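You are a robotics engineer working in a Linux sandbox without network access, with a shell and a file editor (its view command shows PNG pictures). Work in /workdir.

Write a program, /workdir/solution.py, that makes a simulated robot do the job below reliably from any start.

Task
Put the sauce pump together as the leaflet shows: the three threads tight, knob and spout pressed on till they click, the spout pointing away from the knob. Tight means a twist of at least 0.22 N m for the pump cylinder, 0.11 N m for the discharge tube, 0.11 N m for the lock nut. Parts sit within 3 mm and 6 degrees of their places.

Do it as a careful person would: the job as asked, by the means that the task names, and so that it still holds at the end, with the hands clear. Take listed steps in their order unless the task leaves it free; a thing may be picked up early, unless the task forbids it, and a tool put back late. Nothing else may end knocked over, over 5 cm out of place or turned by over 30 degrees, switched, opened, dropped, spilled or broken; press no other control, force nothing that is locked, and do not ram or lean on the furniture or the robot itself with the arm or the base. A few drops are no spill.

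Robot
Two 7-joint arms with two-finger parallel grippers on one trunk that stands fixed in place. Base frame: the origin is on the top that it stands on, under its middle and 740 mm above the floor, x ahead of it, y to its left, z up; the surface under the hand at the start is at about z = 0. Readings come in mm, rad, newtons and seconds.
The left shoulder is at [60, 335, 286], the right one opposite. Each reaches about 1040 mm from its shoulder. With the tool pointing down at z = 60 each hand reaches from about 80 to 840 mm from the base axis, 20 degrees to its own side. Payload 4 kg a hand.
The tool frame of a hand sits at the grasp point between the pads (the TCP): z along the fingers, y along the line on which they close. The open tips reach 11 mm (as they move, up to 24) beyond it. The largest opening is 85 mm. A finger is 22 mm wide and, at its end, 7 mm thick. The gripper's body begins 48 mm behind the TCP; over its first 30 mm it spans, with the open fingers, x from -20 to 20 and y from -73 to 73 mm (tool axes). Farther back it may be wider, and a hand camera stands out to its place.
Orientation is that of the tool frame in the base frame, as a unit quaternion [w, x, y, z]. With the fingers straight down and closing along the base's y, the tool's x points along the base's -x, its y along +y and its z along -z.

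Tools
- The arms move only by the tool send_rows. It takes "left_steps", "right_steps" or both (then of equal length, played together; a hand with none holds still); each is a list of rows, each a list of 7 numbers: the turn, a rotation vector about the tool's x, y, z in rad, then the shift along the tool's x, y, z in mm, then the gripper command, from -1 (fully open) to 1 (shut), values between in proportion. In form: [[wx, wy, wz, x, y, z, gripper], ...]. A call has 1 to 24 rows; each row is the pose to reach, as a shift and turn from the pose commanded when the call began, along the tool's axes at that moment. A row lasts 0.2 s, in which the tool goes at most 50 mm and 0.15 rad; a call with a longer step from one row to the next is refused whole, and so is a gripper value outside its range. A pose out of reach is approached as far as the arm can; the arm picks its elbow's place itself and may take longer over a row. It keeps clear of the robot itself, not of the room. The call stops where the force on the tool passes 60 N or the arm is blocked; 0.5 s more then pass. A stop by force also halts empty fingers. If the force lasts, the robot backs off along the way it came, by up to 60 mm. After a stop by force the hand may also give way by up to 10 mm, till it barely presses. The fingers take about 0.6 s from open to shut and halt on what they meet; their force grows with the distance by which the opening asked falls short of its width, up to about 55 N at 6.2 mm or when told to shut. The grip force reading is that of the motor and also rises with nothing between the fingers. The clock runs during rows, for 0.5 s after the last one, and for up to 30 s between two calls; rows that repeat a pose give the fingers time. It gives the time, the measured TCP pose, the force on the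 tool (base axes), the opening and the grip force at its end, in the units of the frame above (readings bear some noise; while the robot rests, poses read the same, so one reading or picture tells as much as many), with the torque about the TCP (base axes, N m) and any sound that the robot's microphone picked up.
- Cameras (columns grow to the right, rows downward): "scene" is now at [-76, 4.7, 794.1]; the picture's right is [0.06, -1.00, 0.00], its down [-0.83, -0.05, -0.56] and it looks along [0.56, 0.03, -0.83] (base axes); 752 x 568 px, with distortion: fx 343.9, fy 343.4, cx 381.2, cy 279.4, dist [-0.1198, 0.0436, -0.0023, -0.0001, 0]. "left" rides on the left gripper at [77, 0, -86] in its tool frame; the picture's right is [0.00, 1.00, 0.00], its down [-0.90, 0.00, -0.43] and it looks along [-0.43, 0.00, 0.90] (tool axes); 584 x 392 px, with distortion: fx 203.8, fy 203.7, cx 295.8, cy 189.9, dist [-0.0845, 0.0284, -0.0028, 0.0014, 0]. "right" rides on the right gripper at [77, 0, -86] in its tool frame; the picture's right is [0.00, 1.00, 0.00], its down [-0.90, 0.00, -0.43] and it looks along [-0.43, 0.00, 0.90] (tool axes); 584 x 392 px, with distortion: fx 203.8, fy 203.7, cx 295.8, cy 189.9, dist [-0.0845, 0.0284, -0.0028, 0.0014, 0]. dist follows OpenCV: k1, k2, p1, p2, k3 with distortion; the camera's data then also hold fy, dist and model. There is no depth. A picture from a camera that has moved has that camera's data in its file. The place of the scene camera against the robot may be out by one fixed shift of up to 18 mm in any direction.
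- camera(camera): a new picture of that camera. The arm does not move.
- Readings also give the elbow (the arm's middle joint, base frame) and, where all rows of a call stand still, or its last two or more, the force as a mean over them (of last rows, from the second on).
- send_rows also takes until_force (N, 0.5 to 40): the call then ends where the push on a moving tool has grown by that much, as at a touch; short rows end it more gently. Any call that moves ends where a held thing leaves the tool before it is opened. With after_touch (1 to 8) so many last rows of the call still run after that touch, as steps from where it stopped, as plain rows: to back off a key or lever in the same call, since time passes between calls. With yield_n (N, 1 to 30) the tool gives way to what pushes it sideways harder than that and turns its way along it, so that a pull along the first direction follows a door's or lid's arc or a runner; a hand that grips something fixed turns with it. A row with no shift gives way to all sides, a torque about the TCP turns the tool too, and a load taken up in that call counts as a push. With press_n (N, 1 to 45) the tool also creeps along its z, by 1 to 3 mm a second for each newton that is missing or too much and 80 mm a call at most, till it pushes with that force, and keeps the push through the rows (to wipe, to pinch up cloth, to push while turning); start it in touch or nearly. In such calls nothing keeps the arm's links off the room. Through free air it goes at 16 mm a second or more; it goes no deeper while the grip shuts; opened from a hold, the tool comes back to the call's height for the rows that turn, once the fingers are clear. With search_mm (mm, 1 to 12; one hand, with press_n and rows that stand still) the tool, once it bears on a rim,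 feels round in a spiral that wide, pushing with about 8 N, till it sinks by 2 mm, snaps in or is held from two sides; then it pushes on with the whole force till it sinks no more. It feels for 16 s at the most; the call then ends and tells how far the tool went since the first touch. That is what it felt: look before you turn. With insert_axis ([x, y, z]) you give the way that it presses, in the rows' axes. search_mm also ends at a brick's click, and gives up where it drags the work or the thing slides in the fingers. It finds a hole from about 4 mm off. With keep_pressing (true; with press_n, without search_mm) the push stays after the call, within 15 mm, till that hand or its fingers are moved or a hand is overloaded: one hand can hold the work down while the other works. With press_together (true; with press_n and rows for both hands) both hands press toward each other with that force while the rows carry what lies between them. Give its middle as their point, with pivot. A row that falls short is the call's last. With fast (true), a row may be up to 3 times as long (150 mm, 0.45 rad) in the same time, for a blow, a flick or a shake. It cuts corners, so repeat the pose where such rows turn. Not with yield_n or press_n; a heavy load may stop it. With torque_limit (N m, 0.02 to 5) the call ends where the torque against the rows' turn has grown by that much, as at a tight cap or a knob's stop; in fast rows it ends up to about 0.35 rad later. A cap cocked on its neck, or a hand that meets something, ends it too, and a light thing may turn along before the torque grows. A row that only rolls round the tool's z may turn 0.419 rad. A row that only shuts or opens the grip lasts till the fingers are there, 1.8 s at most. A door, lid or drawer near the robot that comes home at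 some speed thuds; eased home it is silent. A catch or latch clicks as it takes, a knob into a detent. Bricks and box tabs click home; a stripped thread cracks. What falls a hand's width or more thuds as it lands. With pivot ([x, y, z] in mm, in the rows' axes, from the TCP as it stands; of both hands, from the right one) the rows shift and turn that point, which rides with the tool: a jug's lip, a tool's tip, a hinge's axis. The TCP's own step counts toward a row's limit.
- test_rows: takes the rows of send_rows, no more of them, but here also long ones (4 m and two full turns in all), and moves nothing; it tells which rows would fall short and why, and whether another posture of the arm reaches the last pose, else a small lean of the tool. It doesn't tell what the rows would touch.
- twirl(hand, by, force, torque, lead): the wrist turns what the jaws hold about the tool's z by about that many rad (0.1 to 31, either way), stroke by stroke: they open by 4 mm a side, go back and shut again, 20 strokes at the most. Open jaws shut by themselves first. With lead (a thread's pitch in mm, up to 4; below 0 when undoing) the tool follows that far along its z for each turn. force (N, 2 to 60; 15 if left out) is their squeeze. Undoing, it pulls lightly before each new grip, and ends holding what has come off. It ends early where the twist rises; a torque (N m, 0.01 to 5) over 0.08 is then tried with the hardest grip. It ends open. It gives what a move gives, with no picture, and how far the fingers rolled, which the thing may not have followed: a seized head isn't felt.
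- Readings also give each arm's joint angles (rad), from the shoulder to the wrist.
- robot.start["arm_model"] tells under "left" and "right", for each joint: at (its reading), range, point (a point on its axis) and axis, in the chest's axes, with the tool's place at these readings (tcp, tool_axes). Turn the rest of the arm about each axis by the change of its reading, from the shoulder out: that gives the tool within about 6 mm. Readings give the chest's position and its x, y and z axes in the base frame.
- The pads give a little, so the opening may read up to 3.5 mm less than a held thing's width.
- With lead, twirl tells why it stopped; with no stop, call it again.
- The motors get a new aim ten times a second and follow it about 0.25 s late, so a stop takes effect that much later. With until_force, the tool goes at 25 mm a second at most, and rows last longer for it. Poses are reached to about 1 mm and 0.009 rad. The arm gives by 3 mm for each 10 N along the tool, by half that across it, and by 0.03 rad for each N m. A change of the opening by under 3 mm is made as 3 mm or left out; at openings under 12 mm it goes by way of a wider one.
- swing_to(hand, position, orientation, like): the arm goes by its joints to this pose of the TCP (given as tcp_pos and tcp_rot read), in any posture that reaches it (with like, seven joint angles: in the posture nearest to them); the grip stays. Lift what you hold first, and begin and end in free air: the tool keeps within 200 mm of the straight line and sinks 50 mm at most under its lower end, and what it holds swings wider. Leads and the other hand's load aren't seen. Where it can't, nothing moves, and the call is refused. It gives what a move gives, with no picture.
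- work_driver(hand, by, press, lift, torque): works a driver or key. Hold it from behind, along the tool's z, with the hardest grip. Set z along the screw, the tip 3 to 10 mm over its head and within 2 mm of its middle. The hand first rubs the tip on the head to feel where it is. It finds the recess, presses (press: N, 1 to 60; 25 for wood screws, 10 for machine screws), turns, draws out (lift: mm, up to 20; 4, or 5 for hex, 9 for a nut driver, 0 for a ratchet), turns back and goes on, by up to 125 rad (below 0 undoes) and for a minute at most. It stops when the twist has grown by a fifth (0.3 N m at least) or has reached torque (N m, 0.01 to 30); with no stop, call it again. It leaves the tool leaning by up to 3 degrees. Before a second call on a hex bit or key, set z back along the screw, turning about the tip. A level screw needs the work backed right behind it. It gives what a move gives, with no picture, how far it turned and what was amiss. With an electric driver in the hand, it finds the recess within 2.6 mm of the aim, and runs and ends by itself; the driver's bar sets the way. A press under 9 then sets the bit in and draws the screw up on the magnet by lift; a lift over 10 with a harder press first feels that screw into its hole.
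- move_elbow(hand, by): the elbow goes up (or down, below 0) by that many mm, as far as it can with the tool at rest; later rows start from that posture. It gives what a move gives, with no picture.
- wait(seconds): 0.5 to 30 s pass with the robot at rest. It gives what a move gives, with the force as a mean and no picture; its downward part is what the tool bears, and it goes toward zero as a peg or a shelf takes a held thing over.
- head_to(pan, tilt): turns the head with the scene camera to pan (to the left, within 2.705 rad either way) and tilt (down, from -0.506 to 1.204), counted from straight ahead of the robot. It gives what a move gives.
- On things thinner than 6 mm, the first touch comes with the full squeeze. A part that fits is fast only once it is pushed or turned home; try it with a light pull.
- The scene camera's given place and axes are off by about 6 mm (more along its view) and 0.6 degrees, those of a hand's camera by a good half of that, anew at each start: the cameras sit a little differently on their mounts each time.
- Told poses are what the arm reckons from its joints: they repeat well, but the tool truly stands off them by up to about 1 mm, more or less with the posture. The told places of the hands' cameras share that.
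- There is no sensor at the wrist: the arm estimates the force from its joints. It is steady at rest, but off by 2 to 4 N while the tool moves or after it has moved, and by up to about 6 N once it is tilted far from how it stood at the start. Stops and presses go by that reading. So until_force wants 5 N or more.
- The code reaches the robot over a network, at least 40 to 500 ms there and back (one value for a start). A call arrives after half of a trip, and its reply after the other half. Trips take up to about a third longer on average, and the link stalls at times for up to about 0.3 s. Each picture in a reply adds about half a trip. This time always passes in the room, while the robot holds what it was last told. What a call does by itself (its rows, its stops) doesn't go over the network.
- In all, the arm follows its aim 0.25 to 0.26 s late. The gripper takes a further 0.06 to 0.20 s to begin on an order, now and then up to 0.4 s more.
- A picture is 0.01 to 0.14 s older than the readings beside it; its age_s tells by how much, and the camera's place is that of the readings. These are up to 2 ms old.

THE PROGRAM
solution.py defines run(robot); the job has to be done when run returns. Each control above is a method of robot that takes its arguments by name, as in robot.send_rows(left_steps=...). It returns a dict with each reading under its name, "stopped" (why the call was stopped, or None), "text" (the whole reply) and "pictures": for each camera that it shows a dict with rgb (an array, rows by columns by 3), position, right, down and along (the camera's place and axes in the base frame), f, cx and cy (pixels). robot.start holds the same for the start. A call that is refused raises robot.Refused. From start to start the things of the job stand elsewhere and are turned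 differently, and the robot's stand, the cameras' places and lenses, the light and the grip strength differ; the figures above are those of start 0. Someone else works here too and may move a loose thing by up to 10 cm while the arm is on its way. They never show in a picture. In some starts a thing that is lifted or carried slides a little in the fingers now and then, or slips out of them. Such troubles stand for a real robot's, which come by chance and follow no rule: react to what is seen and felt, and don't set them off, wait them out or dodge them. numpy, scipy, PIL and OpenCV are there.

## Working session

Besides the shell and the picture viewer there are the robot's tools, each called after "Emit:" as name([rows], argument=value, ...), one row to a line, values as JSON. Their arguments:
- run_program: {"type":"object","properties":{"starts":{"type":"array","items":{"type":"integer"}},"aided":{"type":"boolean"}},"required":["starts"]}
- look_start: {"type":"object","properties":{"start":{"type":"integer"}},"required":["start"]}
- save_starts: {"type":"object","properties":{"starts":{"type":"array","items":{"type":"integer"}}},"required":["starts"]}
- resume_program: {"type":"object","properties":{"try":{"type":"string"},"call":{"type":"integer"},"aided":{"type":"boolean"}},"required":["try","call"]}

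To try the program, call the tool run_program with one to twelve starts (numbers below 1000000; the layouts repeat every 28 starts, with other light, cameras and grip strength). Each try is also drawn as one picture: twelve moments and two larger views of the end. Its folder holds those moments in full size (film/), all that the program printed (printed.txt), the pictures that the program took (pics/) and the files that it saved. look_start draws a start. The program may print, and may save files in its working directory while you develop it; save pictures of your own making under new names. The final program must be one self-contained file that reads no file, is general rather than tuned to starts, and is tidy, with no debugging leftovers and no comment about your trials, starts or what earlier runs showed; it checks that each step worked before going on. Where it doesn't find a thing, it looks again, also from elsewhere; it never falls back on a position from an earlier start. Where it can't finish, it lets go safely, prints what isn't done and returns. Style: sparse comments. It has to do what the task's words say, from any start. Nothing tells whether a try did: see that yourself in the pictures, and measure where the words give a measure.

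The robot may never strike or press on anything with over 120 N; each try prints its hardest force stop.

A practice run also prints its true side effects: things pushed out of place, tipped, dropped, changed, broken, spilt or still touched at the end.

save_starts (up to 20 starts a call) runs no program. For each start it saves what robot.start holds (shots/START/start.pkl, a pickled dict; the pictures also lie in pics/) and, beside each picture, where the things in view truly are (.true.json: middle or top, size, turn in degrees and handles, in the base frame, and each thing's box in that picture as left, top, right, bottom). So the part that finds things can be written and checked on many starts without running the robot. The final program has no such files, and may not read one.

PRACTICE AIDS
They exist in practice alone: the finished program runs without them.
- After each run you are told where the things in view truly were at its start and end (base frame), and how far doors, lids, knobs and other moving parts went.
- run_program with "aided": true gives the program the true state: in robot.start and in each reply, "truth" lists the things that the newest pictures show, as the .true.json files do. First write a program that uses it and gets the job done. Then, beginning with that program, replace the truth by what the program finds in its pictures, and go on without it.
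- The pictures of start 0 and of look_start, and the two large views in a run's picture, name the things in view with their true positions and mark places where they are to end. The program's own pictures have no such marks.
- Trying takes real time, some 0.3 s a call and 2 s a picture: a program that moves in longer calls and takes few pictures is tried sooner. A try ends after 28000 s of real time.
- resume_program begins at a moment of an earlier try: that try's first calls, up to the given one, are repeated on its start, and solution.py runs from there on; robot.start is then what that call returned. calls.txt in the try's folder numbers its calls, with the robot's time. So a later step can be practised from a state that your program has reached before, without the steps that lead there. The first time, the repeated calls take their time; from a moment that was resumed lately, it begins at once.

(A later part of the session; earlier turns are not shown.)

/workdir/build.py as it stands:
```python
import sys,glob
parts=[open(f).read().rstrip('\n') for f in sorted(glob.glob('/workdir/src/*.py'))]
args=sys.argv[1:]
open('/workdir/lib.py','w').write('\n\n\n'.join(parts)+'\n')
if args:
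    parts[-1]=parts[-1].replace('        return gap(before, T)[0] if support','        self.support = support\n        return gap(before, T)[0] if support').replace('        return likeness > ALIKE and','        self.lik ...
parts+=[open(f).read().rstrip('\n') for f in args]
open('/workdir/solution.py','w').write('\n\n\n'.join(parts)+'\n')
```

```bash
cd /workdir && cat src/a_base.py src/b_kin.py src/c_collide.py src/d_arm.py
```

```text
"""Assembles the sauce pump in the order of its leaflet. Units: mm, rad, N."""
import copy
import re
from collections import deque, namedtuple
from functools import cached_property

import cv2
import numpy as np
from scipy.spatial.transform import Rotation

HANDS = ("left", "right")
UP = np.array([0.0, 0.0, 1.0])
EX = np.array([1.0, 0.0, 0.0])
EY = np.array([0.0, 1.0, 0.0])


def unit(v):
    v = np.asarray(v, float)
    return v / np.maximum(np.linalg.norm(v, axis=-1, keepdims=True), 1e-12)


def norm(v):
    return float(np.linalg.norm(v))


def rot(vector):
    return Rotation.from_rotvec(vector).as_matrix()


def rotvec(matrix):
    return Rotation.from_matrix(matrix).as_rotvec()


def heading(angle):
    return np.array([np.cos(angle), np.sin(angle), 0.0])


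def pose(position=(0, 0, 0), axes=None):
    T = np.eye(4)
    T[:3, 3] = position
    if axes is not None:
        T[:3, :3] = axes
    return T


def roll(angle):
    return pose(axes=rot(UP * angle))


def inverse(T):
    return pose(-T[:3, :3].T @ T[:3, 3], T[:3, :3].T)


def apply(T, points):
    return np.asarray(points, float) @ T[:3, :3].T + T[:3, 3]


def shifted(T, by):
    return pose(T[:3, 3] + by, T[:3, :3])


def axes_from(z, x=EX):
    """Right-handed axes with the given z, and x as near the given one as can be."""
    z = unit(z)
    if abs(z @ unit(x)) > 0.999:
        x = np.roll(x, 1)
    y = unit(np.cross(z, x))
    return np.column_stack([np.cross(y, z), y, z])


def blend(A, B, share):
    turn = rotvec(A[:3, :3].T @ B[:3, :3])
    return pose(A[:3, 3] + share * (B[:3, 3] - A[:3, 3]), A[:3, :3] @ rot(share * turn))


def gap(A, B):
    return norm(A[:3, 3] - B[:3, 3]), norm(rotvec(A[:3, :3].T @ B[:3, :3]))
class Kinematics:
    """Forward and inverse kinematics of one arm, for many poses at once."""

    def __init__(self, model, chest):
        self.at = np.array(model["at"])
        self.low, self.high = np.array(model["range"]).T
        self.low[3] = 0.2  # a straight elbow is kept out of all plans
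        self.points = apply(chest, model["point"])
        self.axes = unit(np.array(model["axis"]) @ chest[:3, :3].T)
        tool = np.array(model["tool_axes"]).T
        self.tool = chest @ pose(model["tcp"], axes_from(tool[:, 2], tool[:, 0]))
        self.skew = np.array([np.cross(np.eye(3), a) for a in self.axes])

    def forward(self, q):
        """Tool poses, joint points and joint axes."""
        n = len(q)
        R, t = np.tile(np.eye(3), (n, 1, 1)), np.zeros((n, 3))
        points, axes = np.empty((n, 7, 3)), np.empty((n, 7, 3))
        for j in range(7):
            points[:, j], axes[:, j] = R @ self.points[j] + t, R @ self.axes[j]
            a, K = (q[:, j] - self.at[j])[:, None, None], self.skew[j]
            R = R @ (np.eye(3) + np.sin(a) * K + (1 - np.cos(a)) * (K @ K))
            t = points[:, j] - R @ self.points[j]
        T = np.tile(np.eye(4), (n, 1, 1))
        T[:, :3, :3], T[:, :3, 3] = R @ self.tool[:3, :3], R @ self.tool[:3, 3] + t
        return T, points, axes

    def margin(self, q):
        return np.minimum(q - self.low, self.high - q).min(axis=-1)

    def solve(self, goals, seeds, rounds=25, settle=0.0):
        """Joint angles near the seeds; with settle the elbow also drifts up and joints off their ends."""
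        q = np.array(np.broadcast_to(seeds, (len(goals), 7)))
        for k in range(rounds + 1):
            T, points, axes = self.forward(q)
            miss = np.hstack([(goals[:, :3, 3] - T[:, :3, 3]) / 300,
                              rotvec(goals[:, :3, :3] @ T[:, :3, :3].transpose(0, 2, 1))])
            if k == rounds:
                break
            J = np.concatenate([np.cross(axes, T[:, None, :3, 3] - points) / 300, axes], 2).transpose(0, 2, 1)
            pinv = J.transpose(0, 2, 1) @ np.linalg.inv(J @ J.transpose(0, 2, 1) + 1e-3 * np.eye(6))
            step = (pinv @ miss[..., None])[..., 0]
            if settle and k < rounds - 4:
                wish = np.clip(self.low + 0.6 - q, 0, 1) - np.clip(q - self.high + 0.6, 0, 1)
                wish[:, :3] += np.cross(axes[:, :3], points[:, None, 3] - points[:, :3])[..., 2] / 600
                wish[:, 2] -= 0.1 * q[:, 2]
                step += settle * (wish - (pinv @ (J @ wish[..., None]))[..., 0])
            step /= np.maximum(1, np.abs(step).max(axis=1, keepdims=True) / 0.5)
            q = np.clip(q + step, self.low, self.high)
        return q, np.linalg.norm(miss, axis=1) < 0.005

    def seeds(self, goals, flip=False):
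        """Elbow-up postures with the wrist turned for each goal."""
        wrist = goals[:, :3, 3] - goals[:, :3, 2] * norm(self.tool[:3, 3] - self.points[5])
        upper, fore = norm(self.points[3] - self.points[1]), norm(self.points[5] - self.points[3])
        way = wrist - self.points[1]
        far = np.clip(np.linalg.norm(way, axis=1), 200, upper + fore - 3)
        q = np.zeros((len(goals), 7))
        q[:, 0] = np.arctan2(way[:, 1], way[:, 0]) * np.sign(self.axes[0, 2])
        q[:, 1] = np.arccos(np.clip(unit(way)[:, 2], -1, 1)) - np.arccos((upper**2 + far**2 - fore**2) / (2 * upper * far))
        q[:, 3] = np.pi - np.arccos((upper**2 + fore**2 - far**2) / (2 * upper * fore))
        z = goals[:, :3, 2]

        def turn(a, b, about):
            return np.arctan2((np.cross(a, b) * about).sum(1), (a * b).sum(1))

        T, _, axes = self.forward(q)
        q[:, 4] = turn(axes[:, 5], unit(np.cross(T[:, :3, 2], z)) * (-1 if flip else 1), axes[:, 4])
        T, _, axes = self.forward(q)
        q[:, 5] = turn(T[:, :3, 2], z, axes[:, 5])
        T, _, axes = self.forward(q)
        q[:, 6] = turn(T[:, :3, 0], goals[:, :3, 0], axes[:, 6])
        return np.clip(q, self.low, self.high)

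    def postures(self, goals):
        """For each of the two wrist branches: joint angles, and whether they reach the goals."""
        return [self.solve(goals, self.seeds(goals, flip), 22, 0.5) for flip in (False, True)]
PALM = -48.0


def finger_reach(opening):
    """How far the finger tips stand beyond the TCP."""
    return 24.3 - 0.92 * (57.15 - np.sqrt(57.15**2 - (opening / 2 - 4.9) ** 2))


def lattice(xs, ys, zs, radius):
    return np.array([(x, y, z, radius) for x in xs for y in ys for z in zs], float)


def chain(a, b, radius, spacing=0.8):
    count = int(np.ceil(norm(np.subtract(b, a)) / (spacing * radius))) + 1
    return np.column_stack([np.linspace(a, b, count), np.full(count, radius)])


HAND_BODY = np.vstack([
    lattice((-10, 0, 10), (-24, -12, 0, 12, 24), (-58, -72, -88), 11),
    chain((0, 0, -120), (0, 0, -250), 41, 0.5), lattice((0,), (0,), (-275, -310), 56),
    lattice((-46,), (-9, 9), (-92, -110), 14), lattice((-28, 28), (-14, 14), (-108,), 13),
    lattice((78, 86), (-5, 5), (-97,), 17), chain((45, 0, -116), (68, 0, -104), 14),
    lattice((45, 68), (-34, -12, 12, 34), (-154,), 17)])


def hand_spheres(opening):
    """The hand as spheres (x, y, z, radius) in the tool frame."""
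    tip, y = finger_reach(opening), opening / 2
    knuckle = (62 + 0.04 * opening, -70 - 0.15 * opening)
    finger = np.vstack([
        lattice((-11, 0, 11), (y, y + 7), (tip,), 0),
        lattice((-7.5, 0, 7.5), (y + 3.5,), tip - np.arange(3.5, 36, 6), 3.5),
        lattice((-7, 0, 7), (y + 8,), tip - np.arange(13, 36, 7), 4),
        *[chain((x, y + 8, tip - 44), (x, 13, -78), 8, 1.2) for x in (-12, 0, 12)],
        *[chain((x, y + 21, tip - 43), (x, knuckle[0] - 6, knuckle[1]), 9, 1.2) for x in (-8, 8)],
        *[chain((x, knuckle[0] - 6, knuckle[1]), (x, 34, -88), 9, 1.2) for x in (-6, 6)]])
    return np.vstack([finger, finger * (1, -1, 1, 1), HAND_BODY])


def carried(spheres, poses):
    """Spheres of a rigid body at each of the poses: (poses, spheres, 4)."""
    centres = spheres[:, :3] @ poses[:, :3, :3].transpose(0, 2, 1) + poses[:, None, :3, 3]
    return np.concatenate([centres, np.broadcast_to(spheres[:, 3:], centres.shape[:2] + (1,))], 2)


class Solid:
    """A box (three half sizes) or an upright cylinder (radius and half height) round the origin of T."""

    def __init__(self, T, half, margin=0.0):
        self.T, self.half, self.margin = T, np.array(half, float), margin

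    def distance(self, points):
        p = np.abs((points - self.T[:3, 3]) @ self.T[:3, :3])
        if len(self.half) == 2:
            p = np.stack([np.hypot(p[..., 0], p[..., 1]), p[..., 2]], -1)
        p = p - self.half
        return np.linalg.norm(np.maximum(p, 0), axis=-1) + np.minimum(p.max(axis=-1), 0) - self.margin

    def moved(self, T, margin=0.0):
        return Solid(T @ self.T, self.half, self.margin + margin)

    def hides(self, points, eye, grow):
        """Which of the points it hides from the eye."""
        p, e = (points - self.T[:3, 3]) @ self.T[:3, :3], (eye - self.T[:3, 3]) @ self.T[:3, :3]
        d, half = e - p + 1e-9, self.half + grow
        flat = slice(0, 3) if len(half) == 3 else slice(2, 3)
        h = half if len(half) == 3 else half[1:]
        a, b = (-h - p[:, flat]) / d[:, flat], (h - p[:, flat]) / d[:, flat]
        enter, leave = np.minimum(a, b).max(axis=1), np.maximum(a, b).min(axis=1)
        if len(half) == 2:
            dd = (d[:, :2] ** 2).sum(1)
            nearest = -(p[:, :2] * d[:, :2]).sum(1) / dd
            inside = nearest**2 - ((p[:, :2] ** 2).sum(1) - half[0] ** 2) / dd
            span = np.where(inside > 0, np.sqrt(np.abs(inside)), -1.0)
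            enter, leave = np.maximum(enter, nearest - span), np.minimum(leave, nearest + span)
        return (leave > np.maximum(enter, 0)) & (enter < 1)


def bar(a, b, half_x, half_y):
    a, b = np.array(a, float), np.array(b, float)
    return Solid(pose((a + b) / 2, axes_from(b - a)), (half_x, half_y, norm(b - a) / 2))


def hand_solids(opening):
    """The parts of the hand that stand in a camera's way, in the tool frame."""
    tip, y = finger_reach(opening), opening / 2
    solids = [bar((0, 0, PALM), (0, 0, -100), 15, 38), Solid(pose((0, 0, -200)), (39, 100))]
    for s in (-1, 1):
        solids += [bar((0, s * (y + 3.5), tip), (0, s * (y + 3.5), tip - 38), 11, 3.5),
                   bar((0, s * (y + 9), tip - 9), (0, s * (y + 9), tip - 45), 9, 4),
                   bar((0, s * (y + 9), tip - 38), (0, s * 13, -84), 20, 8),
                   bar((0, s * (y + 4), tip - 43), (0, s * (y + 32), tip - 48), 15, 8),
                   bar((0, s * (y + 23), tip - 43), (0, s * (56 + 0.08 * opening), -85), 15, 10)]
    return solids


def clearance(spheres, solids, enough=40.0):
    """Least distance of each set of spheres from the solids, told up to `enough`."""
    least = np.full(len(spheres), enough)
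    low = (spheres[..., :3] - spheres[..., 3:]).min(axis=1)
    high = (spheres[..., :3] + spheres[..., 3:]).max(axis=1)
    for solid in solids:
        extent = np.abs(solid.T[:3, :3]) @ solid.half[[0, -2, -1]] + solid.margin + enough
        a, b = solid.T[:3, 3] - extent, solid.T[:3, 3] + extent
        near = np.flatnonzero((low < b).all(axis=1) & (high > a).all(axis=1) & (least > -5))
        if len(near):
            s = spheres[near]
            least[near] = np.minimum(least[near], (solid.distance(s[..., :3]) - s[..., 3]).min(axis=1))
    return least
FULLY_OPEN = 85.0


class Trouble(Exception):
    """A step did not go as planned."""


class Missing(Trouble):
    """A part could not be found."""


class Reversed(Trouble):
    """The held part is upside down, which its looks did not tell."""


class Dropped(Exception):
    """The held part left the fingers."""


def steps_along(path, shift=45.0, turn=0.14):
    """Poses along a path, as few as the limits of a row allow. After a long leg the corner is repeated, lest it be cut."""
    steps, count = [], 0
    for a, b in zip(path, path[1:]):
        far, turned = gap(a, b)
        steps += [a] * (count > 1)
        count = int(np.ceil(max(far / shift, turned / turn, 1e-6)))
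        steps += [blend(a, b, (k + 1) / count) for k in range(count)]
    return steps


class Arm:
    def __init__(self, rig, name):
        start = rig.robot.start
        self.rig, self.robot, self.name = rig, rig.robot, name
        self.kin = Kinematics(start["arm_model"][name], pose(start["chest position"], np.array(start["chest axes"]).T))
        self.aim = self.T
        self.opening = FULLY_OPEN
        self.part, self.held, self.gripped, self.touched, self.trail = None, None, FULLY_OPEN, False, []
        self.mount = inverse(self.T) @ told_place(start["pictures"][name])
        self.correction = np.eye(4)

    def reading(self, key):
        return np.array(self.rig.state[f"{self.name}_{key}"], float)

    @property
    def T(self):
        return pose(self.reading("tcp_pos"), Rotation.from_quat(np.roll(self.reading("tcp_rot"), -1)).as_matrix())

    @property
    def q(self):
        return self.reading("joint angles")

    @property
    def width(self):
        return float(self.reading("grip_width"))

    @property
    def force(self):
        return self.reading("wrist_force")

    @property
    def squeeze(self):
        return float(self.reading("gripper_force"))

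    @property
    def pinching(self):
        """Whether it holds the seal across, too lightly to be felt."""
        return isinstance(self.part, Seal) and self.gripped > 20

    def command(self, tool, **arguments):
        reply = self.rig.state = getattr(self.robot, tool)(**arguments)
        self.rig.heard += sounds(reply)
        return reply

    def send(self, goals, **options):
        """Plays the goals as rows; tells why it stopped, if it did."""
        grip = float(np.clip(1 - self.opening / 42.6, -1, 1))
        for first in range(0, len(goals), 24):
            steps = inverse(self.aim) @ np.array(goals[first:first + 24])
            rows = [[*map(float, rotvec(s[:3, :3])), *map(float, s[:3, 3]), grip] for s in steps]
            stopped = self.command("send_rows", **{f"{self.name}_steps": rows}, **options)["stopped"]
            last = self.aim @ steps[-1]
            self.aim = self.T if stopped or "press_n" in options else pose(last[:3, 3], axes_from(last[:3, 2], last[:3, 0]))
            if stopped and self.part and "left the tool" in stopped:
                raise Dropped(f"the {self.part.name} slipped from the fingers")
            if stopped:
                return stopped
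        return None

    def move(self, *goals, shift=45.0, turn=0.14, **options):
        pace = self.part.pace if self.part else 1.0
        return self.send(steps_along([self.aim, *goals], min(shift, 45.0 * pace), min(turn, 0.14 * pace)), **options)

    def grip(self, opening, rows=1):
        self.opening = opening
        return self.send([self.aim] * rows)

    def aimed_at(self, goal):
        """The pose to command so that the tool, lagging as it does now, comes to the goal."""
        return goal @ inverse(self.T) @ self.aim

    def settle(self, goal, within=0.35, tries=3):
        for _ in range(tries):
            far, turned = gap(self.T, goal)
            if far < within and turned < 0.006:
                break
            self.move(self.aimed_at(blend(self.T, goal, 0.85)))

    def links(self, q):
        _, points, _ = self.kin.forward(q)
        shares = np.linspace(0, 1, 6)[:, None]
        centres = np.concatenate([points[:, None, a] + shares * (points[:, None, b] - points[:, None, a])
                                  for a, b in ((2, 3), (3, 5))], 1)
        return np.concatenate([centres, np.full(centres.shape[:2] + (1,), 60.0)], 2)

    def body(self):
        """The hand and what it holds, as spheres."""
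        load = apply(self.held, self.part.skin) if self.part else np.zeros((0, 3))
        return np.vstack([hand_spheres(max(self.opening, self.width)), np.pad(load, ((0, 0), (0, 1)), constant_values=2.0)])

    def effort(self, goals, solids):
        """How awkward each goal is for the arm; infinite where it is out of reach."""
        costs = np.full(len(goals), np.inf)
        for flipped, (q, reached) in enumerate(self.kin.postures(goals) if len(goals) else ()):
            margin = np.maximum(self.kin.margin(q), 0.01)
            bend = np.abs(q[:, 5]) + 1e-3
            fine = reached & (margin > 0.12) & (bend > 0.3) & (clearance(self.links(q), solids) > 15)
            cost = 2.0 * flipped + 0.12 * np.abs(q - self.q).max(axis=1) + 0.25 / margin + 0.25 / bend**2
            costs = np.minimum(costs, np.where(fine, cost, np.inf))
        return costs

    def track(self, path, q=None):
        """The joint angles that the controller will take along the path, and whether each pose is within reach."""
        q, taken = self.q if q is None else q, []
        for goal in path:
            q, reached = self.kin.solve(goal[None], q, 3)
            taken.append((q[0], reached[0]))
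        return map(np.array, zip(*taken))

    def can_follow(self, path, solids, slack):
        """Whether the arm gets along the path, clear of its joints' ends, of a straight wrist and of the solids."""
        q, reached = self.track(path)
        return (reached.all() and self.kin.margin(q).min() > min(slack, self.kin.margin(self.q) - 0.06)
                and np.abs(q[:, 5]).min() > min(0.22, abs(self.q[5]) - 0.05)
                and clearance(self.links(q), solids).min() > min(8.0, clearance(self.links(self.q[None]), solids)[0] - 2))

    def raised(self, T, height):
        """The pose lifted to a height, drawn in where the arm would be too short or the wrist too bent."""
        if height <= T[2, 3]:
            return T
        inward = unit((self.kin.points[1] - T[:3, 3]) * (1, 1, 0))
        poses = np.array([shifted(T, UP * (height - T[2, 3]) + back * inward) for back in range(0, 301, 20)])
        q = self.kin.seeds(poses)
        return poses[np.argmax((q[:, 3] > 0.6) & (np.abs(q[:, 5]) < 1.82))]

    def ways_up(self, T, height):
        """Ways from a pose up to a height: straight, or first back along the tool or aside."""
        yield [T, self.raised(T, height)]
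        for out in [T @ pose((0, 0, -70))] + [shifted(T, 40 * heading(a) + 10 * UP) for a in np.arange(6) * np.pi / 3]:
            yield [T, out, self.raised(out, height)]

    def arrivals(self, way):
        """Postures at the way's end from which the arm can go back along it to a good posture at its start."""
        ends = [self.track(steps_along(way, 30.0, 0.12), q[0]) for q, reached in self.kin.postures(way[0][None]) if reached[0]]
        return [q[-1] for q, reached in ends if reached.all()]

    def routes(self, goal, clear):
        yield [self.T, goal]
        floor = min(self.T[2, 3], goal[2, 3])
        for height in [floor + 40] + [h for h in (130, 190, 250, 320, 400) if h > floor + 60]:
            up, down = (next(filter(clear, self.ways_up(T, height)), None) for T in (self.T, goal))
            if up and down:
                yield up + down[::-1]
                here = self.kin.solve(up[-1][None], self.q)[0][0]
                for there in self.arrivals(down):
                    yield [*up, *self.kin.forward(np.linspace(here, there, 14)[1:-1])[0], *down[::-1]]

    def route(self, goal, solids, onward, margin, slack=0.08):
        body, ends = self.body(), np.array([self.T, goal])
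        room = clearance(carried(body, ends), solids)

        def clear(way):
            path = np.array(steps_along(way, 12.0, 0.07))
            to_end = np.linalg.norm(path[:, None, :3, 3] - ends[:, :3, 3], axis=2)
            return (clearance(carried(body, path), solids) >= np.minimum(margin, (room - 1.5 + 0.1 * to_end).min(axis=1))).all()

        return next((way for way in self.routes(goal, clear)
                     if clear(way) and self.can_follow(steps_along(way + list(onward), 30.0, 0.12), solids, slack)), None)

    def lift_elbow(self, tolerated):
        best, reached = self.kin.solve(self.T[None], self.q, 40, 0.5)
        rise = self.kin.forward(best)[1][0, 3, 2] - self.reading("elbow")[2]
        if reached[0] and rise > tolerated:
            self.command("move_elbow", hand=self.name, by=float(rise))
            self.aim = self.T

    def swing(self, goal, solids, branch):
        """Changes posture high above the work."""
        for height in (380, 450):
            a, b = self.raised(self.T, height), self.raised(goal, height)
            way, postures = self.route(a, solids, (), 10.0), self.arrivals([goal, b])[branch:]
            if way and postures:
                self.move(*way[1:])
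                turn = np.roll(Rotation.from_matrix(b[:3, :3]).as_quat(), 1)
                try:
                    self.command("swing_to", hand=self.name, position=b[:3, 3].tolist(), orientation=turn.tolist(),
                                 like=postures[0].tolist())
                except self.robot.Refused:
                    continue
                self.aim = self.T
                return

    def back_out(self, solids):
        """Returns to a high pose that the arm has passed before."""
        for T in [T for T in reversed(self.trail) if T[2, 3] > self.T[2, 3] + 30][:6]:
            way = self.route(T, solids, (), 6.0)
            if way:
                self.move(*way[1:])
                return

    def travel(self, goal, solids, onward=(), insist=True):
        """Goes to the goal clear of the solids, in a posture from which the onward poses can be reached too."""
        self.lift_elbow(45.0)
        remedies = [lambda: self.lift_elbow(4.0), lambda: self.swing(goal, solids, 0), lambda: self.back_out(solids),
                    lambda: self.swing(goal, solids, 1)]
        for remedy in remedies * insist + [None]:
            way = next(filter(None, (self.route(goal, solids, onward, *room) for room in ((14.0, 0.18), (14.0,), (3.0,)))), None)
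            if way:
                self.aim, self.trail = self.T, (self.trail + way[:-1])[-30:]
                stopped = self.move(*way[1:])
                far, turned = gap(self.T, goal)
                if not stopped and far < 6 and turned < 0.05:
                    return
            if remedy:
                remedy()
        raise Trouble(f"the {self.name} arm found no way to {goal[:3, 3].round()}")

    def camera_pose(self, eye, towards, down):
        """The tool pose that puts the camera at `eye`, looking at a point."""
        along = unit(towards - eye)
        return pose(eye, axes_from(along, np.cross(down, along))) @ inverse(self.mount)

    def picture(self):
        return View(self.robot.camera(camera=self.name)["pictures"][self.name], self)


def told_place(picture):
    return pose(picture["position"], axes_from(picture["along"], picture["right"]))


def sounds(reply):
    return [line for line in reply["text"].splitlines() if re.search(r"sound|heard|click|thud|crack", line)]
```

```bash
cd /workdir && cat src/k_steps.py
```

```text
TURN, STEP = 2 * np.pi, 0.045
BOSS_TOP, PLATE_TOP, CYLINDER_TOP, TUBE_TOP, ROD_TOP = 38.0, 121.0, 116.0, 161.0, 218.5
NUDGES = 1.1 * np.array([(0, 0, 0), (1, 0, 0), (-1, 0, 0), (0, 1, 0), (0, -1, 0), (2, 0, 0), (-2, 0, 0),
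                         (1, 1, 0), (-1, -1, 0), (1, -1, 0), (-1, 1, 0), (3, 0, 0), (-3, 0, 0)])
RINGS = np.array([radius * heading(TURN * k / count) for radius, count in ((0.0, 1), (1.5, 6), (2.9, 10)) for k in range(count)])

# needed: the least twist. press: the push that keeps the pump still. more: steps turned on once it feels tight.
Thread = namedtuple("Thread", "pitch turns needed press more")
CYLINDER_THREAD, TUBE_THREAD = Thread(2.0, 3, 0.22, 16.0, 2), Thread(2.0, 3, 0.11, 12.0, 10)
NUT_THREAD = Thread(1.5, 6, 0.11, 0.0, 0)  # under a push the fingers would slide down and drag the plate


def rolls(T, angle, step):
    return [T @ roll(a) for a in np.linspace(0, angle, int(abs(angle) / step) + 2)[1:]]


def about_tube(angle):
    return motion(np.r_[0, 0, 0, angle * UP], SMALL_PORT * EX)


def yaw(T):
    return rotvec(T[:3, :3])[2]


def rolled(before, after):
    return (yaw(inverse(before) @ after) + 0.1) % TURN - 0.1


class Assembler(Handler):
    """Mounts the parts. The pump's frame lies under the body's middle, with x toward the small port."""

    def mounted(self):
        return [part for part in self.parts.values() if part.seat is not None]

    def pump(self, *unseen):
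        """The shape of the pump so far. Unseen parts only hide the rest."""
        return sum((Shape(solids=p.solids(p.seat)) if p in unseen else p.shape.moved(p.seat) for p in self.mounted()), Shape())

    def place_pump(self, T):
        for part in self.mounted():
            part.T = T @ part.seat

    def height_held(self, arm):
        return (arm.T @ arm.held)[2, 3] - self.body.T[2, 3]

    def clutter(self):
        return [solid for part in self.loose() if part.T is not None for solid in part.solids()]

    def sight_pump(self, views):
        """Measures where the pump stands. Gives how far that is from where it was thought to be; infinite if it is unclear."""
        shape, before, clutter = self.pump(), self.body.T, self.clutter()

        def best(starts):
            T, _ = max((fit(shape, T, views, freedom((4, 4, 0), (0, 0, 0.05)), clutter, tries=200) for T in starts),
                       key=lambda f: f[1])
            return fit(shape, T, views, freedom((1, 1, 0), (0, 0, 0.01)), clutter)

        def turned(T, turns=(-0.1, -0.25, 0.12)):
            return [T @ motion(np.r_[0, 0, 0, 0, 0, turn], u * EX) for turn in turns for u in (BIG_PORT, SMALL_PORT)]

        def elsewhere():
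            middle = apply(inverse(self.board), before[:3, 3])[:2]
            finds = Search(views, self.board, self.fixtures + clutter, middle - 130, middle + 130).proposals(self.body, 3)
            far, _ = best([before] + [F @ roll(turn) for F in finds for turn in (0, np.pi)])
            return [far] + turned(far)

        T, support = best([before])
        near = (0.4, 0.08) if any(arm.part for arm in self.arms.values()) else (1.0, 0.02)  # a held part hides much
        for doubt, margin, starts in ((*near, lambda: turned(before)), (0.48, 0.08, elsewhere),
                                      (0.33, 0.08, lambda: turned(before, (-0.7, -0.55, -0.4, 0.3, 0.45, 0.6)))):
            rival = best(starts()) if support < doubt else (T, support)
            if rival[1] > max(support + margin, 0.3):
                T, support = rival
        if self.plate.seat is not None:  # it may have swung about the tube
            fits = [fit(self.pump(self.plate), T @ about_tube(turn), views, freedom((1.5, 1.5, 0), (0, 0, 0.02)), clutter)
                    for turn in (0.0, 0.08, 0.16, 0.25)]
            T, support = fits[np.argmax([support - 0.015 * k for k, (_, support) in enumerate(fits)])]
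        self.place_pump(T)
        return gap(before, T)[0] if support > 0.27 else np.inf

    def find_pump(self):
        """Looks at the pump from above, with empty hands."""
        top = max(part.seat[2, 3] + part.height for part in self.mounted())
        for height in (190, 250):
            views = self.views_around(self.body.T[:3, 3], top + height)
            if views and self.sight_pump(views) < 8:
                return

    def hover(self, arm, seat, mouth):
        """Pictures of the held part and the mouth that it is to enter; the last one is taken as the hand will stand."""
        part = arm.part
        aside = -EX * (np.hypot(*part.skin[:, :2].T).max() + 8) if part.round else EY * np.copysign(68, arm.held[1, 0])
        for _ in range(3):
            T = shifted(self.body.T @ seat, UP * (mouth - seat[2, 3]))
            tool = self.tool_for(arm, T)
            views = self.study(arm, shifted(tool, 18 * UP), T[:3, 3], [tool], aside)
            if not views:
                raise Trouble(f"the {arm.name} hand can't get at the pump")
            self.check_grip(arm)
            if self.sight_pump(views) < 8:
                return views
        raise Trouble("the pump's place is uncertain")

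    def sight_mouth(self, views, u, mouth):
        """How far the mouth seems off its place; the rod can lean."""
        near = self.pump().around(np.array([u, 0, mouth]), 30.0)
        T, support = fit(near, self.body.T, views, freedom((1.2, 1.2, 0)), self.clutter())
        return (T[:3, 3] - self.body.T[:3, 3]) * (support > 0.3)

    def probe(self, arm, entry, depth):
        """Lowers the held part gently from just over the entry pose. Gives how far it got below that."""
        stopped = arm.move(arm.aimed_at(shifted(entry, 2.0 * UP)), shift=2.5, until_force=7.0)
        if not stopped:
            arm.settle(shifted(entry, 2.0 * UP), 0.25, 4)
            stopped = arm.move(shifted(arm.aim, -UP * (min(depth, 4.0) + 3.5)), shift=1.2, until_force=5.5)
        if not stopped and depth > 4:
            arm.move(shifted(arm.aim, -UP * (depth - 4)), shift=3.0, until_force=7.0)
        return entry[2, 3] - arm.T[2, 3]

    def feel_in(self, arm, entry, depth, needed, nudges, confirm=None):
        """Tries the entry pose and spots round it till the held part goes in as far as needed. Else it ends over the entry."""
        level = axes_from(UP, np.cross(entry[:3, 1], UP))
        for nudge in nudges:
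            sunk = self.probe(arm, shifted(entry, level @ nudge), depth)
            if sunk > needed and (done := confirm(arm) if confirm else True):
                return done
            if not arm.touched and sunk < 1.0 and depth > 3:
                arm.held, entry, arm.touched = shifted(arm.held, arm.T[2, :3] * sunk), shifted(entry, -sunk * UP), True
            arm.move(shifted(arm.T, UP * max(entry[2, 3] + 3 - arm.T[2, 3], 3.0)), shift=8.0)
            self.check_grip(arm)
            if 3.5 < sunk <= needed:  # it may have moved in the fingers
                break
        return False

    def check_hold(self, arm, views):
        """Measures the held part; asks for a new grip if it has swung round or can't be made out."""
        part, before = arm.part, arm.held
        if arm.pinching and not self.shows_held(arm, views):
            raise Dropped(f"the {part.name} is no longer between the fingers")
        faint = self.measure_held(arm, views) < 0.36 * part.usual and self.doubted.count(part.name) < 2
        if faint or gap(before, arm.held)[1] > 0.15:
            self.doubted.append(part.name)
            raise Trouble(f"the {part.name} does not sit in the fingers as it should")

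    def insert(self, arm, seat, mouth, depth, confirm=None):
        """Lowers the held part till its end is `depth` past the mouth, or till it stops well inside."""
        needed = min(depth - 5.5 if confirm else 0.6 * depth, 14.0)
        for nudges in (NUDGES[:5], NUDGES, 1.6 * NUDGES):
            views = self.hover(arm, seat, mouth)
            self.check_hold(arm, views)
            off = self.sight_mouth(views, seat[0, 3], mouth)
            entry = shifted(self.tool_for(arm, self.body.T @ seat), UP * (mouth - seat[2, 3]) + off)
            arm.move(shifted(entry, 14 * UP), shift=15.0)
            if done := self.feel_in(arm, entry, depth, needed, nudges, confirm):
                return done
            arm.move(shifted(arm.aim, 17 * UP), shift=8.0)
        raise Trouble(f"the {arm.part.name} would not go into its place")

    def turning_room(self, arm, solids):
        """How far the open hand can roll back and forth."""
        angles = np.arange(0, 6.5, 0.1)
        spheres, room = hand_spheres(min(FULLY_OPEN, arm.gripped + 9)), []
        for sign in (-1, 1):
            path = np.array([arm.T @ roll(sign * a) for a in angles])
            q, reached = arm.track(path)
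            blocked = ~reached
            for space, least in ((clearance(carried(spheres, path), solids), 4.0), (clearance(arm.links(q), solids), 25.0),
                                 (100 * arm.kin.margin(q), 25.0)):
                blocked |= space < min(least, space[0] - 0.5)
            room.append(angles[max(np.argmax(np.r_[blocked, True]) - 1, 0)])
        return room

    def holds_fast(self, arm):
        """Tries the held part with a light pull."""
        arm.move(shifted(arm.T, UP))
        rest, height, force = arm.aim, arm.T[2, 3], arm.force[2]
        arm.move(shifted(rest, 4 * UP), shift=1.5)
        pull = (force - arm.force[2] + 2.5 * (height + 4 - arm.T[2, 3])) / 2
        arm.move(shifted(rest, -UP), shift=1.5)
        return pull > 3.0

    def turn(self, arm, angle, press, **options):
        """Turns the held part, pressing the pump onto the board meanwhile. Tells whether the twist stopped it."""
        pressing = {"press_n": press, "keep_pressing": True} if press else {}
        return arm.send(rolls(arm.aim, angle, 0.25), **pressing, **options)

    def ease_off(self, arm):
        arm.move(shifted(arm.aim, UP * max(0.0, arm.force[2]) / 2.8), shift=4.0)

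    def start_thread(self, arm, height, mouth):
        """Gives the part a first turn. Tells by how much, if the thread, which begins at that height, has taken it."""
        if arm.part.plain and height - (arm.T @ arm.held)[2, 3] > 1.0:
            arm.move(shifted(arm.aim, -3 * UP), shift=1.2, until_force=5.5)
            if height - (arm.T @ arm.held)[2, 3] > 3.5:
                arm.move(shifted(arm.T, UP * (mouth - height + 20)), shift=6.0)
                raise Reversed(f"the {arm.part.name} slid over its thread")
        angle = float(np.clip(self.turning_room(arm, self.solids())[1] - 0.1, 0.3, 2.0))
        self.turn(arm, angle, 14.0, torque_limit=0.35)
        self.ease_off(arm)
        return angle * self.holds_fast(arm)

    def grip_anew(self, arm, place, solids):
        """Opens, rolls back and grips again. Gives the angle that the hand can turn from there."""
        arm.grip(arm.gripped + 9)
        arm.aim = arm.T
        upright = pose(place, axes_from(-UP, arm.T[:3, 0]))
        arm.move(shifted(upright, 3 * UP))
        arm.lift_elbow(40.0)
        back, forth = self.turning_room(arm, solids)
        back = min(back, max(0.0, 5.9 - forth), 3.2)
        arm.send(rolls(arm.aim, -back, 0.4))
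        arm.move(arm.aimed_at(upright @ roll(-back)))
        arm.settle(upright @ roll(-back), 0.6, 2)
        arm.grip(0.0)
        if abs(arm.width - arm.gripped) > 3:
            raise Trouble(f"the fingers have lost the {arm.part.name}")
        return back + forth

    def follow(self, arm, T, spread):
        """Measures anew the pose of the pump, which may turn along with the held part."""
        free = spread * freedom((0.5, 0.5, 0), (0, 0, 0.03))
        return fit(self.pump(self.plate), T, [arm.picture()], free, self.clutter(), apply(inverse(T), arm.T[:3, 3]))[0]

    def tighten(self, arm, thread, steps, enough):
        """Turns on by small steps. Tells whether it came tight: the twist, which reads noisily, has surely become
        enough, or the whole pump is seen to turn."""
        twists, turns, tight, T = [], [], False, self.follow(arm, self.body.T, 3.0)
        while len(twists) < steps:
            self.turn(arm, STEP, thread.press)
            twists.append(arm.reading("torque")[2])
            before, T = T, self.follow(arm, T, 1.0)
            turns.append(min(yaw(inverse(T) @ before), 0.8 * STEP))
            if sum(turns[-3:]) > 1.3 * STEP:
                return True
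            if not tight and any(np.mean(twists[-n:]) > enough + 0.04 + 0.22 / np.sqrt(n) for n in range(2, len(twists) + 1)):
                tight, steps = True, len(twists) + thread.more
        return tight

    def screw(self, arm, thread, turned):
        """Turns the held part down its thread, stroke by stroke, till it is tight."""
        others, idle, stops = self.solids(), [0.08], 0
        top = np.r_[(arm.T @ arm.held)[:2, 3], arm.T[2, 3] + 1]
        for _ in range(50):
            room = self.grip_anew(arm, top - UP * thread.pitch * min(turned, thread.turns), others)
            start, left, tight = arm.T, (thread.turns - turned) * TURN, False
            if left > 0.6 and stops < 2:
                stopped = self.turn(arm, min(room - 0.1, left - 0.4, 5.9), thread.press, torque_limit=0.35)
                stops = stops + 1 if stopped or arm.reading("torque")[2] > 0.33 else 0
                idle += [] if stops else [arm.reading("torque")[2]]
            else:
                steps, stops = min(max(int(room / STEP) - 2 - thread.more, 8), 14 if left > 0.6 else 45), 0
                tight = self.tighten(arm, thread, steps, max(thread.needed, 0.2 * (left > 1)) + np.median(idle))
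            turned += rolled(start, arm.T) / TURN
            if thread.press:
                self.ease_off(arm)
            if tight:
                return
            if turned > thread.turns + 1.5:
                break
        raise Trouble(f"the {arm.part.name} did not come tight")

    def clicked(self):
        return any(re.search("click|snap", sound) for sound in self.heard)

    def push(self, arm, lowest, limit):
        """Pushes straight down by small steps till something clicks, or to the height or the force given."""
        start = arm.T[:2, 3]
        while arm.T[2, 3] > lowest and arm.force[2] < limit and not self.clicked():
            if arm.move(shifted(arm.aim, np.r_[0.7 * (start - arm.T[:2, 3]), -2.0]), shift=1.0):
                break
        self.ease_off(arm)

    def press_home(self, part):
        """Presses the knob down with the finger tips, or the spout in a grip on its pipe, which also lines that up."""
        width, spot = (0.0, UP * part.height) if part.round else (11.8, np.array([4.0, 0.0, 33.0]))
        tools = np.array([part.T @ pose(spot + UP * finger_reach(width), rot(UP * turn) @ TOOL_DOWN)
                          for turn in (SPINS if part.round else (0, np.pi))])
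        tools = tools[clearance(carried(hand_spheres(30.0), tools), self.things(part)) > 3]
        costs = np.array([arm.effort(tools, self.solids()) for arm in self.arms.values()])
        if not np.isfinite(costs).any():
            raise Trouble(f"no hand can press the {part.name}")
        hand, k = np.unravel_index(costs.argmin(), costs.shape)
        arm, tool = self.arms[HANDS[hand]], tools[k]
        self.make_way(arm)
        arm.grip(30.0)
        arm.travel(shifted(tool, 50 * UP), self.solids(), [tool])
        ready = shifted(tool, 20 * UP * part.round)
        if not arm.move(arm.aimed_at(ready), shift=8.0, until_force=9.0):
            arm.settle(ready)
            arm.grip(0.0)
            if part.round:
                arm.move(shifted(arm.aim, -22 * UP), shift=2.0, until_force=7.0)
            self.push(arm, tool[2, 3] - (4 if part.round else 12), 53.0)
        arm.grip(30.0)
        arm.move(shifted(arm.T, 50 * UP))
        self.last = arm

    def pick(self, part, u, z):
        """Fetches the part. Gives the arm and the seat on the pump, spun to suit that hand."""
        arm, seat = self.fetch(part, self.body.T @ pose((u, 0, z)))
        return arm, pose((u, 0, z), self.body.T[:3, :3].T @ seat[:3, :3])

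    def take_hold(self, part, turn=0.0):
        """Grips a part that is on the pump, so that it can be turned by that much."""
        off = self.inspect(part)[1]
        part.T = shifted(part.T, UP * max(0.0, off[2, 3] - 1)) @ roll(0.0 if part.round else yaw(off))
        return self.grip_on_pump(part, part.T @ roll(turn))

    def grip_on_pump(self, part, goal):
        plan = self.plan(part, part.grasps(True), [(goal, 0.0)])[1]
        if not plan:
            raise Trouble(f"no hand can take the {part.name}")
        arm, way, part.T, _ = plan
        self.make_way(arm)
        self.close_on(arm, part, way)
        part.seat = None
        return arm

    def swivel(self, part, turn):
        """Turns the plate or the spout about the discharge tube."""
        seat, arm = part.seat, self.take_hold(part, turn)
        try:
            arm.move(self.body.T @ about_tube(turn) @ inverse(self.body.T) @ arm.aim, turn=0.02)
        finally:
            self.release(arm, seat[0, 3], seat[2, 3])

    def release(self, arm, u, z):
        part, self.last = arm.part, arm
        self.let_go(arm)
        part.seat = pose((u, 0, z))
        self.released.add(part.name)
        self.place_pump(self.body.T)

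    def inspect(self, part):
        """Looks at a part on the pump. Tells whether it is there, and gives its pose as seen from its seat."""
        top, arm = apply(part.T, UP * part.height), self.last
        self.make_way(arm)
        over = pose(top + 45 * UP, axes_from(-UP, arm.T[:3, 0]))
        views = self.study(arm, over, top, aside=(15 if part is self.plate else -25) * EX)
        seat = part.seat
        if part is not self.plate:
            part.seat, part.T = None, None
        self.sight_pump(views)
        others, found = self.things(part), []
        free = freedom((0.6, 0.6, 1.5), 0.02) if part.round else freedom((1.2, 1.2, 1.5), (0.02, 0.02, 0.08))
        for rise in (0.0, 4.0, 9.0, -10.0)[:3 + (part.name == "second collar")]:
            for turn in (0.0,) if part.round else (0.0, -0.12, -0.25) if part is self.plate else SPINS:
                T, support = fit(part.shape, shifted(self.body.T @ about_tube(turn) @ seat, rise * UP), views, free, others,
                                 UP * part.height / 2, part.layer, 150)
                found.append((support / part.usual - 0.01 * max(rise, 0) - 0.05 * (turn != 0), T))
        likeness, T = max(found, key=lambda f: f[0])
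        likeness = max((likeness + tint(part, T, views, others)) / 2, 0.0 if isinstance(part, Ball) else likeness)
        part.seat = seat
        self.place_pump(self.body.T)
        off = inverse(part.T) @ T
        return likeness > ALIKE and off[2, 3] > -6, off

    def drop_in(self, part, u, z, mouth, low=None):
        """Lowers a part to its seat, or to `low` where the fingers can go no deeper."""
        if part.seat is None:
            arm, seat = self.pick(part, u, low or z)
            self.insert(arm, seat, mouth, mouth - seat[2, 3] - 1.5 * bool(low))
            self.release(arm, u, z)
        self.check(part)

    def slide_in(self, arm, entry):
        """Touches down beside the hole to learn its height, then tries the entry pose and slides round it in a spiral."""
        for aside in (2.5, -2.5):
            sunk = self.probe(arm, shifted(entry, aside * unit(entry[:3, 1] * (1, 1, 0))), 4.0)
            arm.move(shifted(arm.T, UP * (4 + max(sunk, 0.0))), shift=4.0)
            if sunk < 2.5:
                break
        entry = shifted(entry, -sunk * UP)
        if self.probe(arm, entry, 2.5) > 1.8:
            return True
        touch, height = arm.aim, arm.T[2, 3]
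        for angle in 4.9 * np.sqrt(np.arange(1, 70)):
            arm.move(shifted(touch, 0.125 * angle * heading(angle) - 1.2 * UP), shift=0.8)
            if height - arm.T[2, 3] > 0.8:
                self.check_grip(arm)
                arm.move(shifted(arm.T, -2.5 * UP), shift=1.2, until_force=5.5)
                if height - arm.T[2, 3] > 2.0:
                    return True
                touch, height = shifted(touch, UP * (arm.T[2, 3] - height)), arm.T[2, 3]
        arm.move(shifted(entry, 2 * UP))
        return False

    def seat_bush(self, part, u, z, mouth, low):
        """Takes the bush down the rod and steers it, and the rod with it, into the plate's hole."""
        if part.seat is None:
            arm, seat = self.pick(part, u, low)
            self.insert(arm, seat, ROD_TOP, ROD_TOP - mouth - 9)
        elif self.check(part)[2, 3] < 2.2:
            return
        else:
            part.T = shifted(part.T, UP * (mouth - z))
            arm = self.grip_on_pump(part, shifted(part.T, UP * (low - mouth)))
            arm.move(shifted(arm.T, 9 * UP), shift=4.0)
        plate = self.plate
        seen, _ = fit(plate.shape, plate.T, [arm.picture()], freedom((2, 2, 1), (0, 0, 0.02)), self.things(plate))
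        entered = self.slide_in(arm, self.tool_for(arm, pose(apply(seen, (u, 0, plate.height)), (arm.T @ arm.held)[:3, :3])))
        self.release(arm, u, z)
        if self.check(part)[2, 3] > (3.0 if entered else 2.2):
            raise Trouble(f"the {part.name} would not go down to its seat")

    def screw_on(self, part, u, z, mouth, thread):
        if part.seat is None:
            arm, seat = self.pick(part, u, z + thread.pitch * thread.turns)
            start = seat[2, 3]
            turned = self.insert(arm, seat, mouth, mouth - start + 1, lambda _: self.start_thread(arm, start, mouth)) / TURN
        else:
            arm, turned = self.take_hold(part), 0.0
        try:
            self.screw(arm, thread, turned)
        finally:
            self.release(arm, u, z)
        self.check(part)

    def press_on(self, part, u, z, mouth):
        if part.seat is None:
            arm, seat = self.pick(part, u, z)
            self.heard.clear()
            self.insert(arm, seat, mouth, 6.0 if part.round else 9.0)
            if part.round:
                self.push(arm, self.tool_for(arm, self.body.T @ seat)[2, 3] - 3, 26.0)
            self.release(arm, u, z)
        for presses in range(4):
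            askew = self.straighten(part)
            if self.clicked() or presses == 3:
                break
            self.press_home(part)
        if not self.clicked():
            self.unsure.append(f"no click was heard from the {part.name}")
        if abs(askew) > 0.1:
            self.unsure.append(f"the {part.name} seems to point {np.degrees(abs(askew)):.0f} degrees aside")

    def straighten(self, part):
        """Checks a part on the pump and, if it is the spout and still loose, turns it roughly away from the knob."""
        for _ in range(9):
            askew = yaw(self.check(part)) * (not part.round)
            if abs(askew) < 0.3 or self.clicked():
                return askew
            self.swivel(part, -np.clip(askew, -0.5, 0.5))
        raise Trouble(f"the {part.name} would not point the right way")

    def true_plate(self, low, high, margin):
        """Measures how far the plate's big hole lies beside the rod. Gives the turn that it took to get it into that range."""
        plate, turned = self.plate, 0.0
        for tries_left in (2, 1, 0):
            there, off = self.inspect(plate)
            if not there:
                self.unsure.append("the plate is hard to make out on the pump")
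                break
            plate.seat = plate.seat @ pose(off[:3, 3] * (1, 1, 0)) @ roll(yaw(off))
            self.place_pump(self.body.T)
            aside = apply(plate.seat, BIG_PORT * EX)[1]
            if low < aside < high or not tries_left:
                break
            turn = (aside - np.clip(aside, low + margin, high - margin)) / (SMALL_PORT - BIG_PORT)
            self.swivel(plate, turn)
            turned += turn
        return turned

    def lay_plate(self, part, u, z, mouth):
        """Takes the plate down the rod and over the tube. The lock nut will turn it a little, so it is laid the other way."""
        if part.seat is None:
            arm, seat = self.pick(part, u, z)
            self.insert(arm, about_tube(0.03) @ seat, ROD_TOP, ROD_TOP - mouth - 9)
        else:
            arm = self.take_hold(part)
            arm.move(shifted(arm.T, UP * max(4.0, mouth + 4 - self.height_held(arm))), shift=4.0)
        entered = self.feel_in(arm, shifted(arm.T, UP * (mouth - self.height_held(arm))), mouth - z, 3.5, RINGS)
        self.release(arm, u, z)
        if self.check(part)[2, 3] > 2.2 or not entered:
            raise Trouble(f"the {part.name} would not go down to its seat")
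        self.true_plate(-3.0, -1.2, 0.9)

    def lock_plate(self, part, *how):
        if not self.locked:
            self.screw_on(part, *how)
            self.locked = True
        if self.true_plate(-2.5, 2.5, 1.0) > 0:
            self.unsure.append("the plate had to be turned back after it was locked, which may have eased the discharge tube")

    def steps(self):
        """The leaflet's steps: part, means, place along the pump, height of the seat, and what the means needs."""
        return [("white ball", self.drop_in, BIG_PORT, 26.0, BOSS_TOP, 35.5),
                ("blue ball", self.drop_in, SMALL_PORT, 26.0, BOSS_TOP, 35.5),
                ("seal", self.drop_in, BIG_PORT, 26.0, BOSS_TOP, 33.5),
                ("cylinder", self.screw_on, BIG_PORT, 31.0, BOSS_TOP, CYLINDER_THREAD),
                ("discharge tube", self.screw_on, SMALL_PORT, 26.0, BOSS_TOP, TUBE_THREAD),
                ("plunger", self.drop_in, BIG_PORT, 50.0, CYLINDER_TOP),
                ("bridge plate", self.lay_plate, 0.0, 116.0, TUBE_TOP),
                ("lock nut", self.lock_plate, SMALL_PORT, 121.0, TUBE_TOP, NUT_THREAD),
                ("guide bush", self.seat_bush, BIG_PORT, 116.0, PLATE_TOP, 118.5),
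                ("first collar", self.drop_in, BIG_PORT, 131.0, ROD_TOP, 153.0),
                ("second collar", self.drop_in, BIG_PORT, 141.0, ROD_TOP, 153.0),
                ("spring", self.drop_in, BIG_PORT, 151.0, ROD_TOP, 153.0),
                ("washer", self.drop_in, BIG_PORT, 201.0, ROD_TOP, 204.0),
                ("knob", self.press_on, BIG_PORT, 208.5, ROD_TOP),
                ("spout", self.press_on, SMALL_PORT, 143.0, TUBE_TOP)]

    def check(self, part):
        """Makes sure that a part let go on the pump is there and has not fallen elsewhere. Gives its pose from its seat."""
        there, off = self.inspect(part)
        if not there:
            near, part.seat, part.T = part.centre * (1, 1, 0), None, None
            self.locate(part, near)
            raise Trouble(f"the {part.name} is not on the pump")
        return off

    def look_for_dropped(self, arm, u, z):
        part = arm.part
        near = apply(arm.T @ arm.held, part.middle) * (1, 1, 0)
        if norm(near[:2] - apply(self.body.T, (u, 0, 0))[:2]) < 30:
            self.release(arm, u, z)
            self.heard.clear()
            self.check(part)
        else:
            self.let_go(arm)
            part.T = None
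            self.locate(part, near)

    def recover(self, part, u, z, trouble):
        """Empties the hands and looks again at what the trouble may have changed."""
        for arm in self.arms.values():
            if arm.part and isinstance(trouble, Dropped):
                self.look_for_dropped(arm, u, z)
            elif arm.part:
                self.set_aside(arm)
        if isinstance(trouble, Reversed):
            part.T, part.sided = part.end_over_end(part.T), True
        elif not isinstance(trouble, (Dropped, Missing)):
            self.find_pump()
            if part.seat is None and part.T is not None:
                self.look_again(part)

    def carry_out(self, name, step, u, z, *how):
        part, troubles = self.parts[name], []
        while len(troubles) < 15 and sum(isinstance(trouble, Missing) for trouble in troubles) < 3:
            try:
                if troubles:
                    self.recover(part, u, z, troubles[-1])
                if troubles and isinstance(troubles[-1], Missing) and name in self.released:
                    self.unsure.append(f"the {name} is hard to see on the pump, though it lies nowhere else")
                    part.seat = pose((u, 0, z))
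                    return self.place_pump(self.body.T)
                return step(part, u, z, *how)
            except (Trouble, Dropped, ValueError, self.robot.Refused) as trouble:
                troubles.append(trouble)
                print(f"{name}: {trouble}")
        raise Trouble(f"the {name} could not be mounted")

    def stand_clear(self):
        for arm in self.arms.values():
            try:
                if arm.part:
                    self.set_aside(arm)
            except (Trouble, Dropped, self.robot.Refused):
                self.let_go(arm)
            try:
                arm.travel(PARKING[arm.name], self.solids())
            except (Trouble, self.robot.Refused) as trouble:
                print(trouble)


def run(robot):
    bench = Assembler(robot)
    steps = bench.steps()
    try:
        bench.get_bearings()
        while steps:
            bench.carry_out(*steps[0])
            steps.pop(0)
        print(f"All steps are done, but {'; '.join(bench.unsure)}." if bench.unsure else "The pump is put together.")
    except Exception as trouble:
        print(f"Stopped: {trouble}. Not done: {', '.join(step[0] for step in steps)}.")
    if bench.fixtures:
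        bench.stand_clear()
```

```bash
cd /workdir && python3 build.py && md5sum solution.py && cp solution.py solution_068.py && tail -15 solution.py
```

```text
cc4391250db5c5a133fd4b9471ed6770  solution.py


def run(robot):
    bench = Assembler(robot)
    steps = bench.steps()
    try:
        bench.get_bearings()
        while steps:
            bench.carry_out(*steps[0])
            steps.pop(0)
        print(f"All steps are done, but {'; '.join(bench.unsure)}." if bench.unsure else "The pump is put together.")
    except Exception as trouble:
        print(f"Stopped: {trouble}. Not done: {', '.join(step[0] for step in steps)}.")
    if bench.fixtures:
        bench.stand_clear()
```

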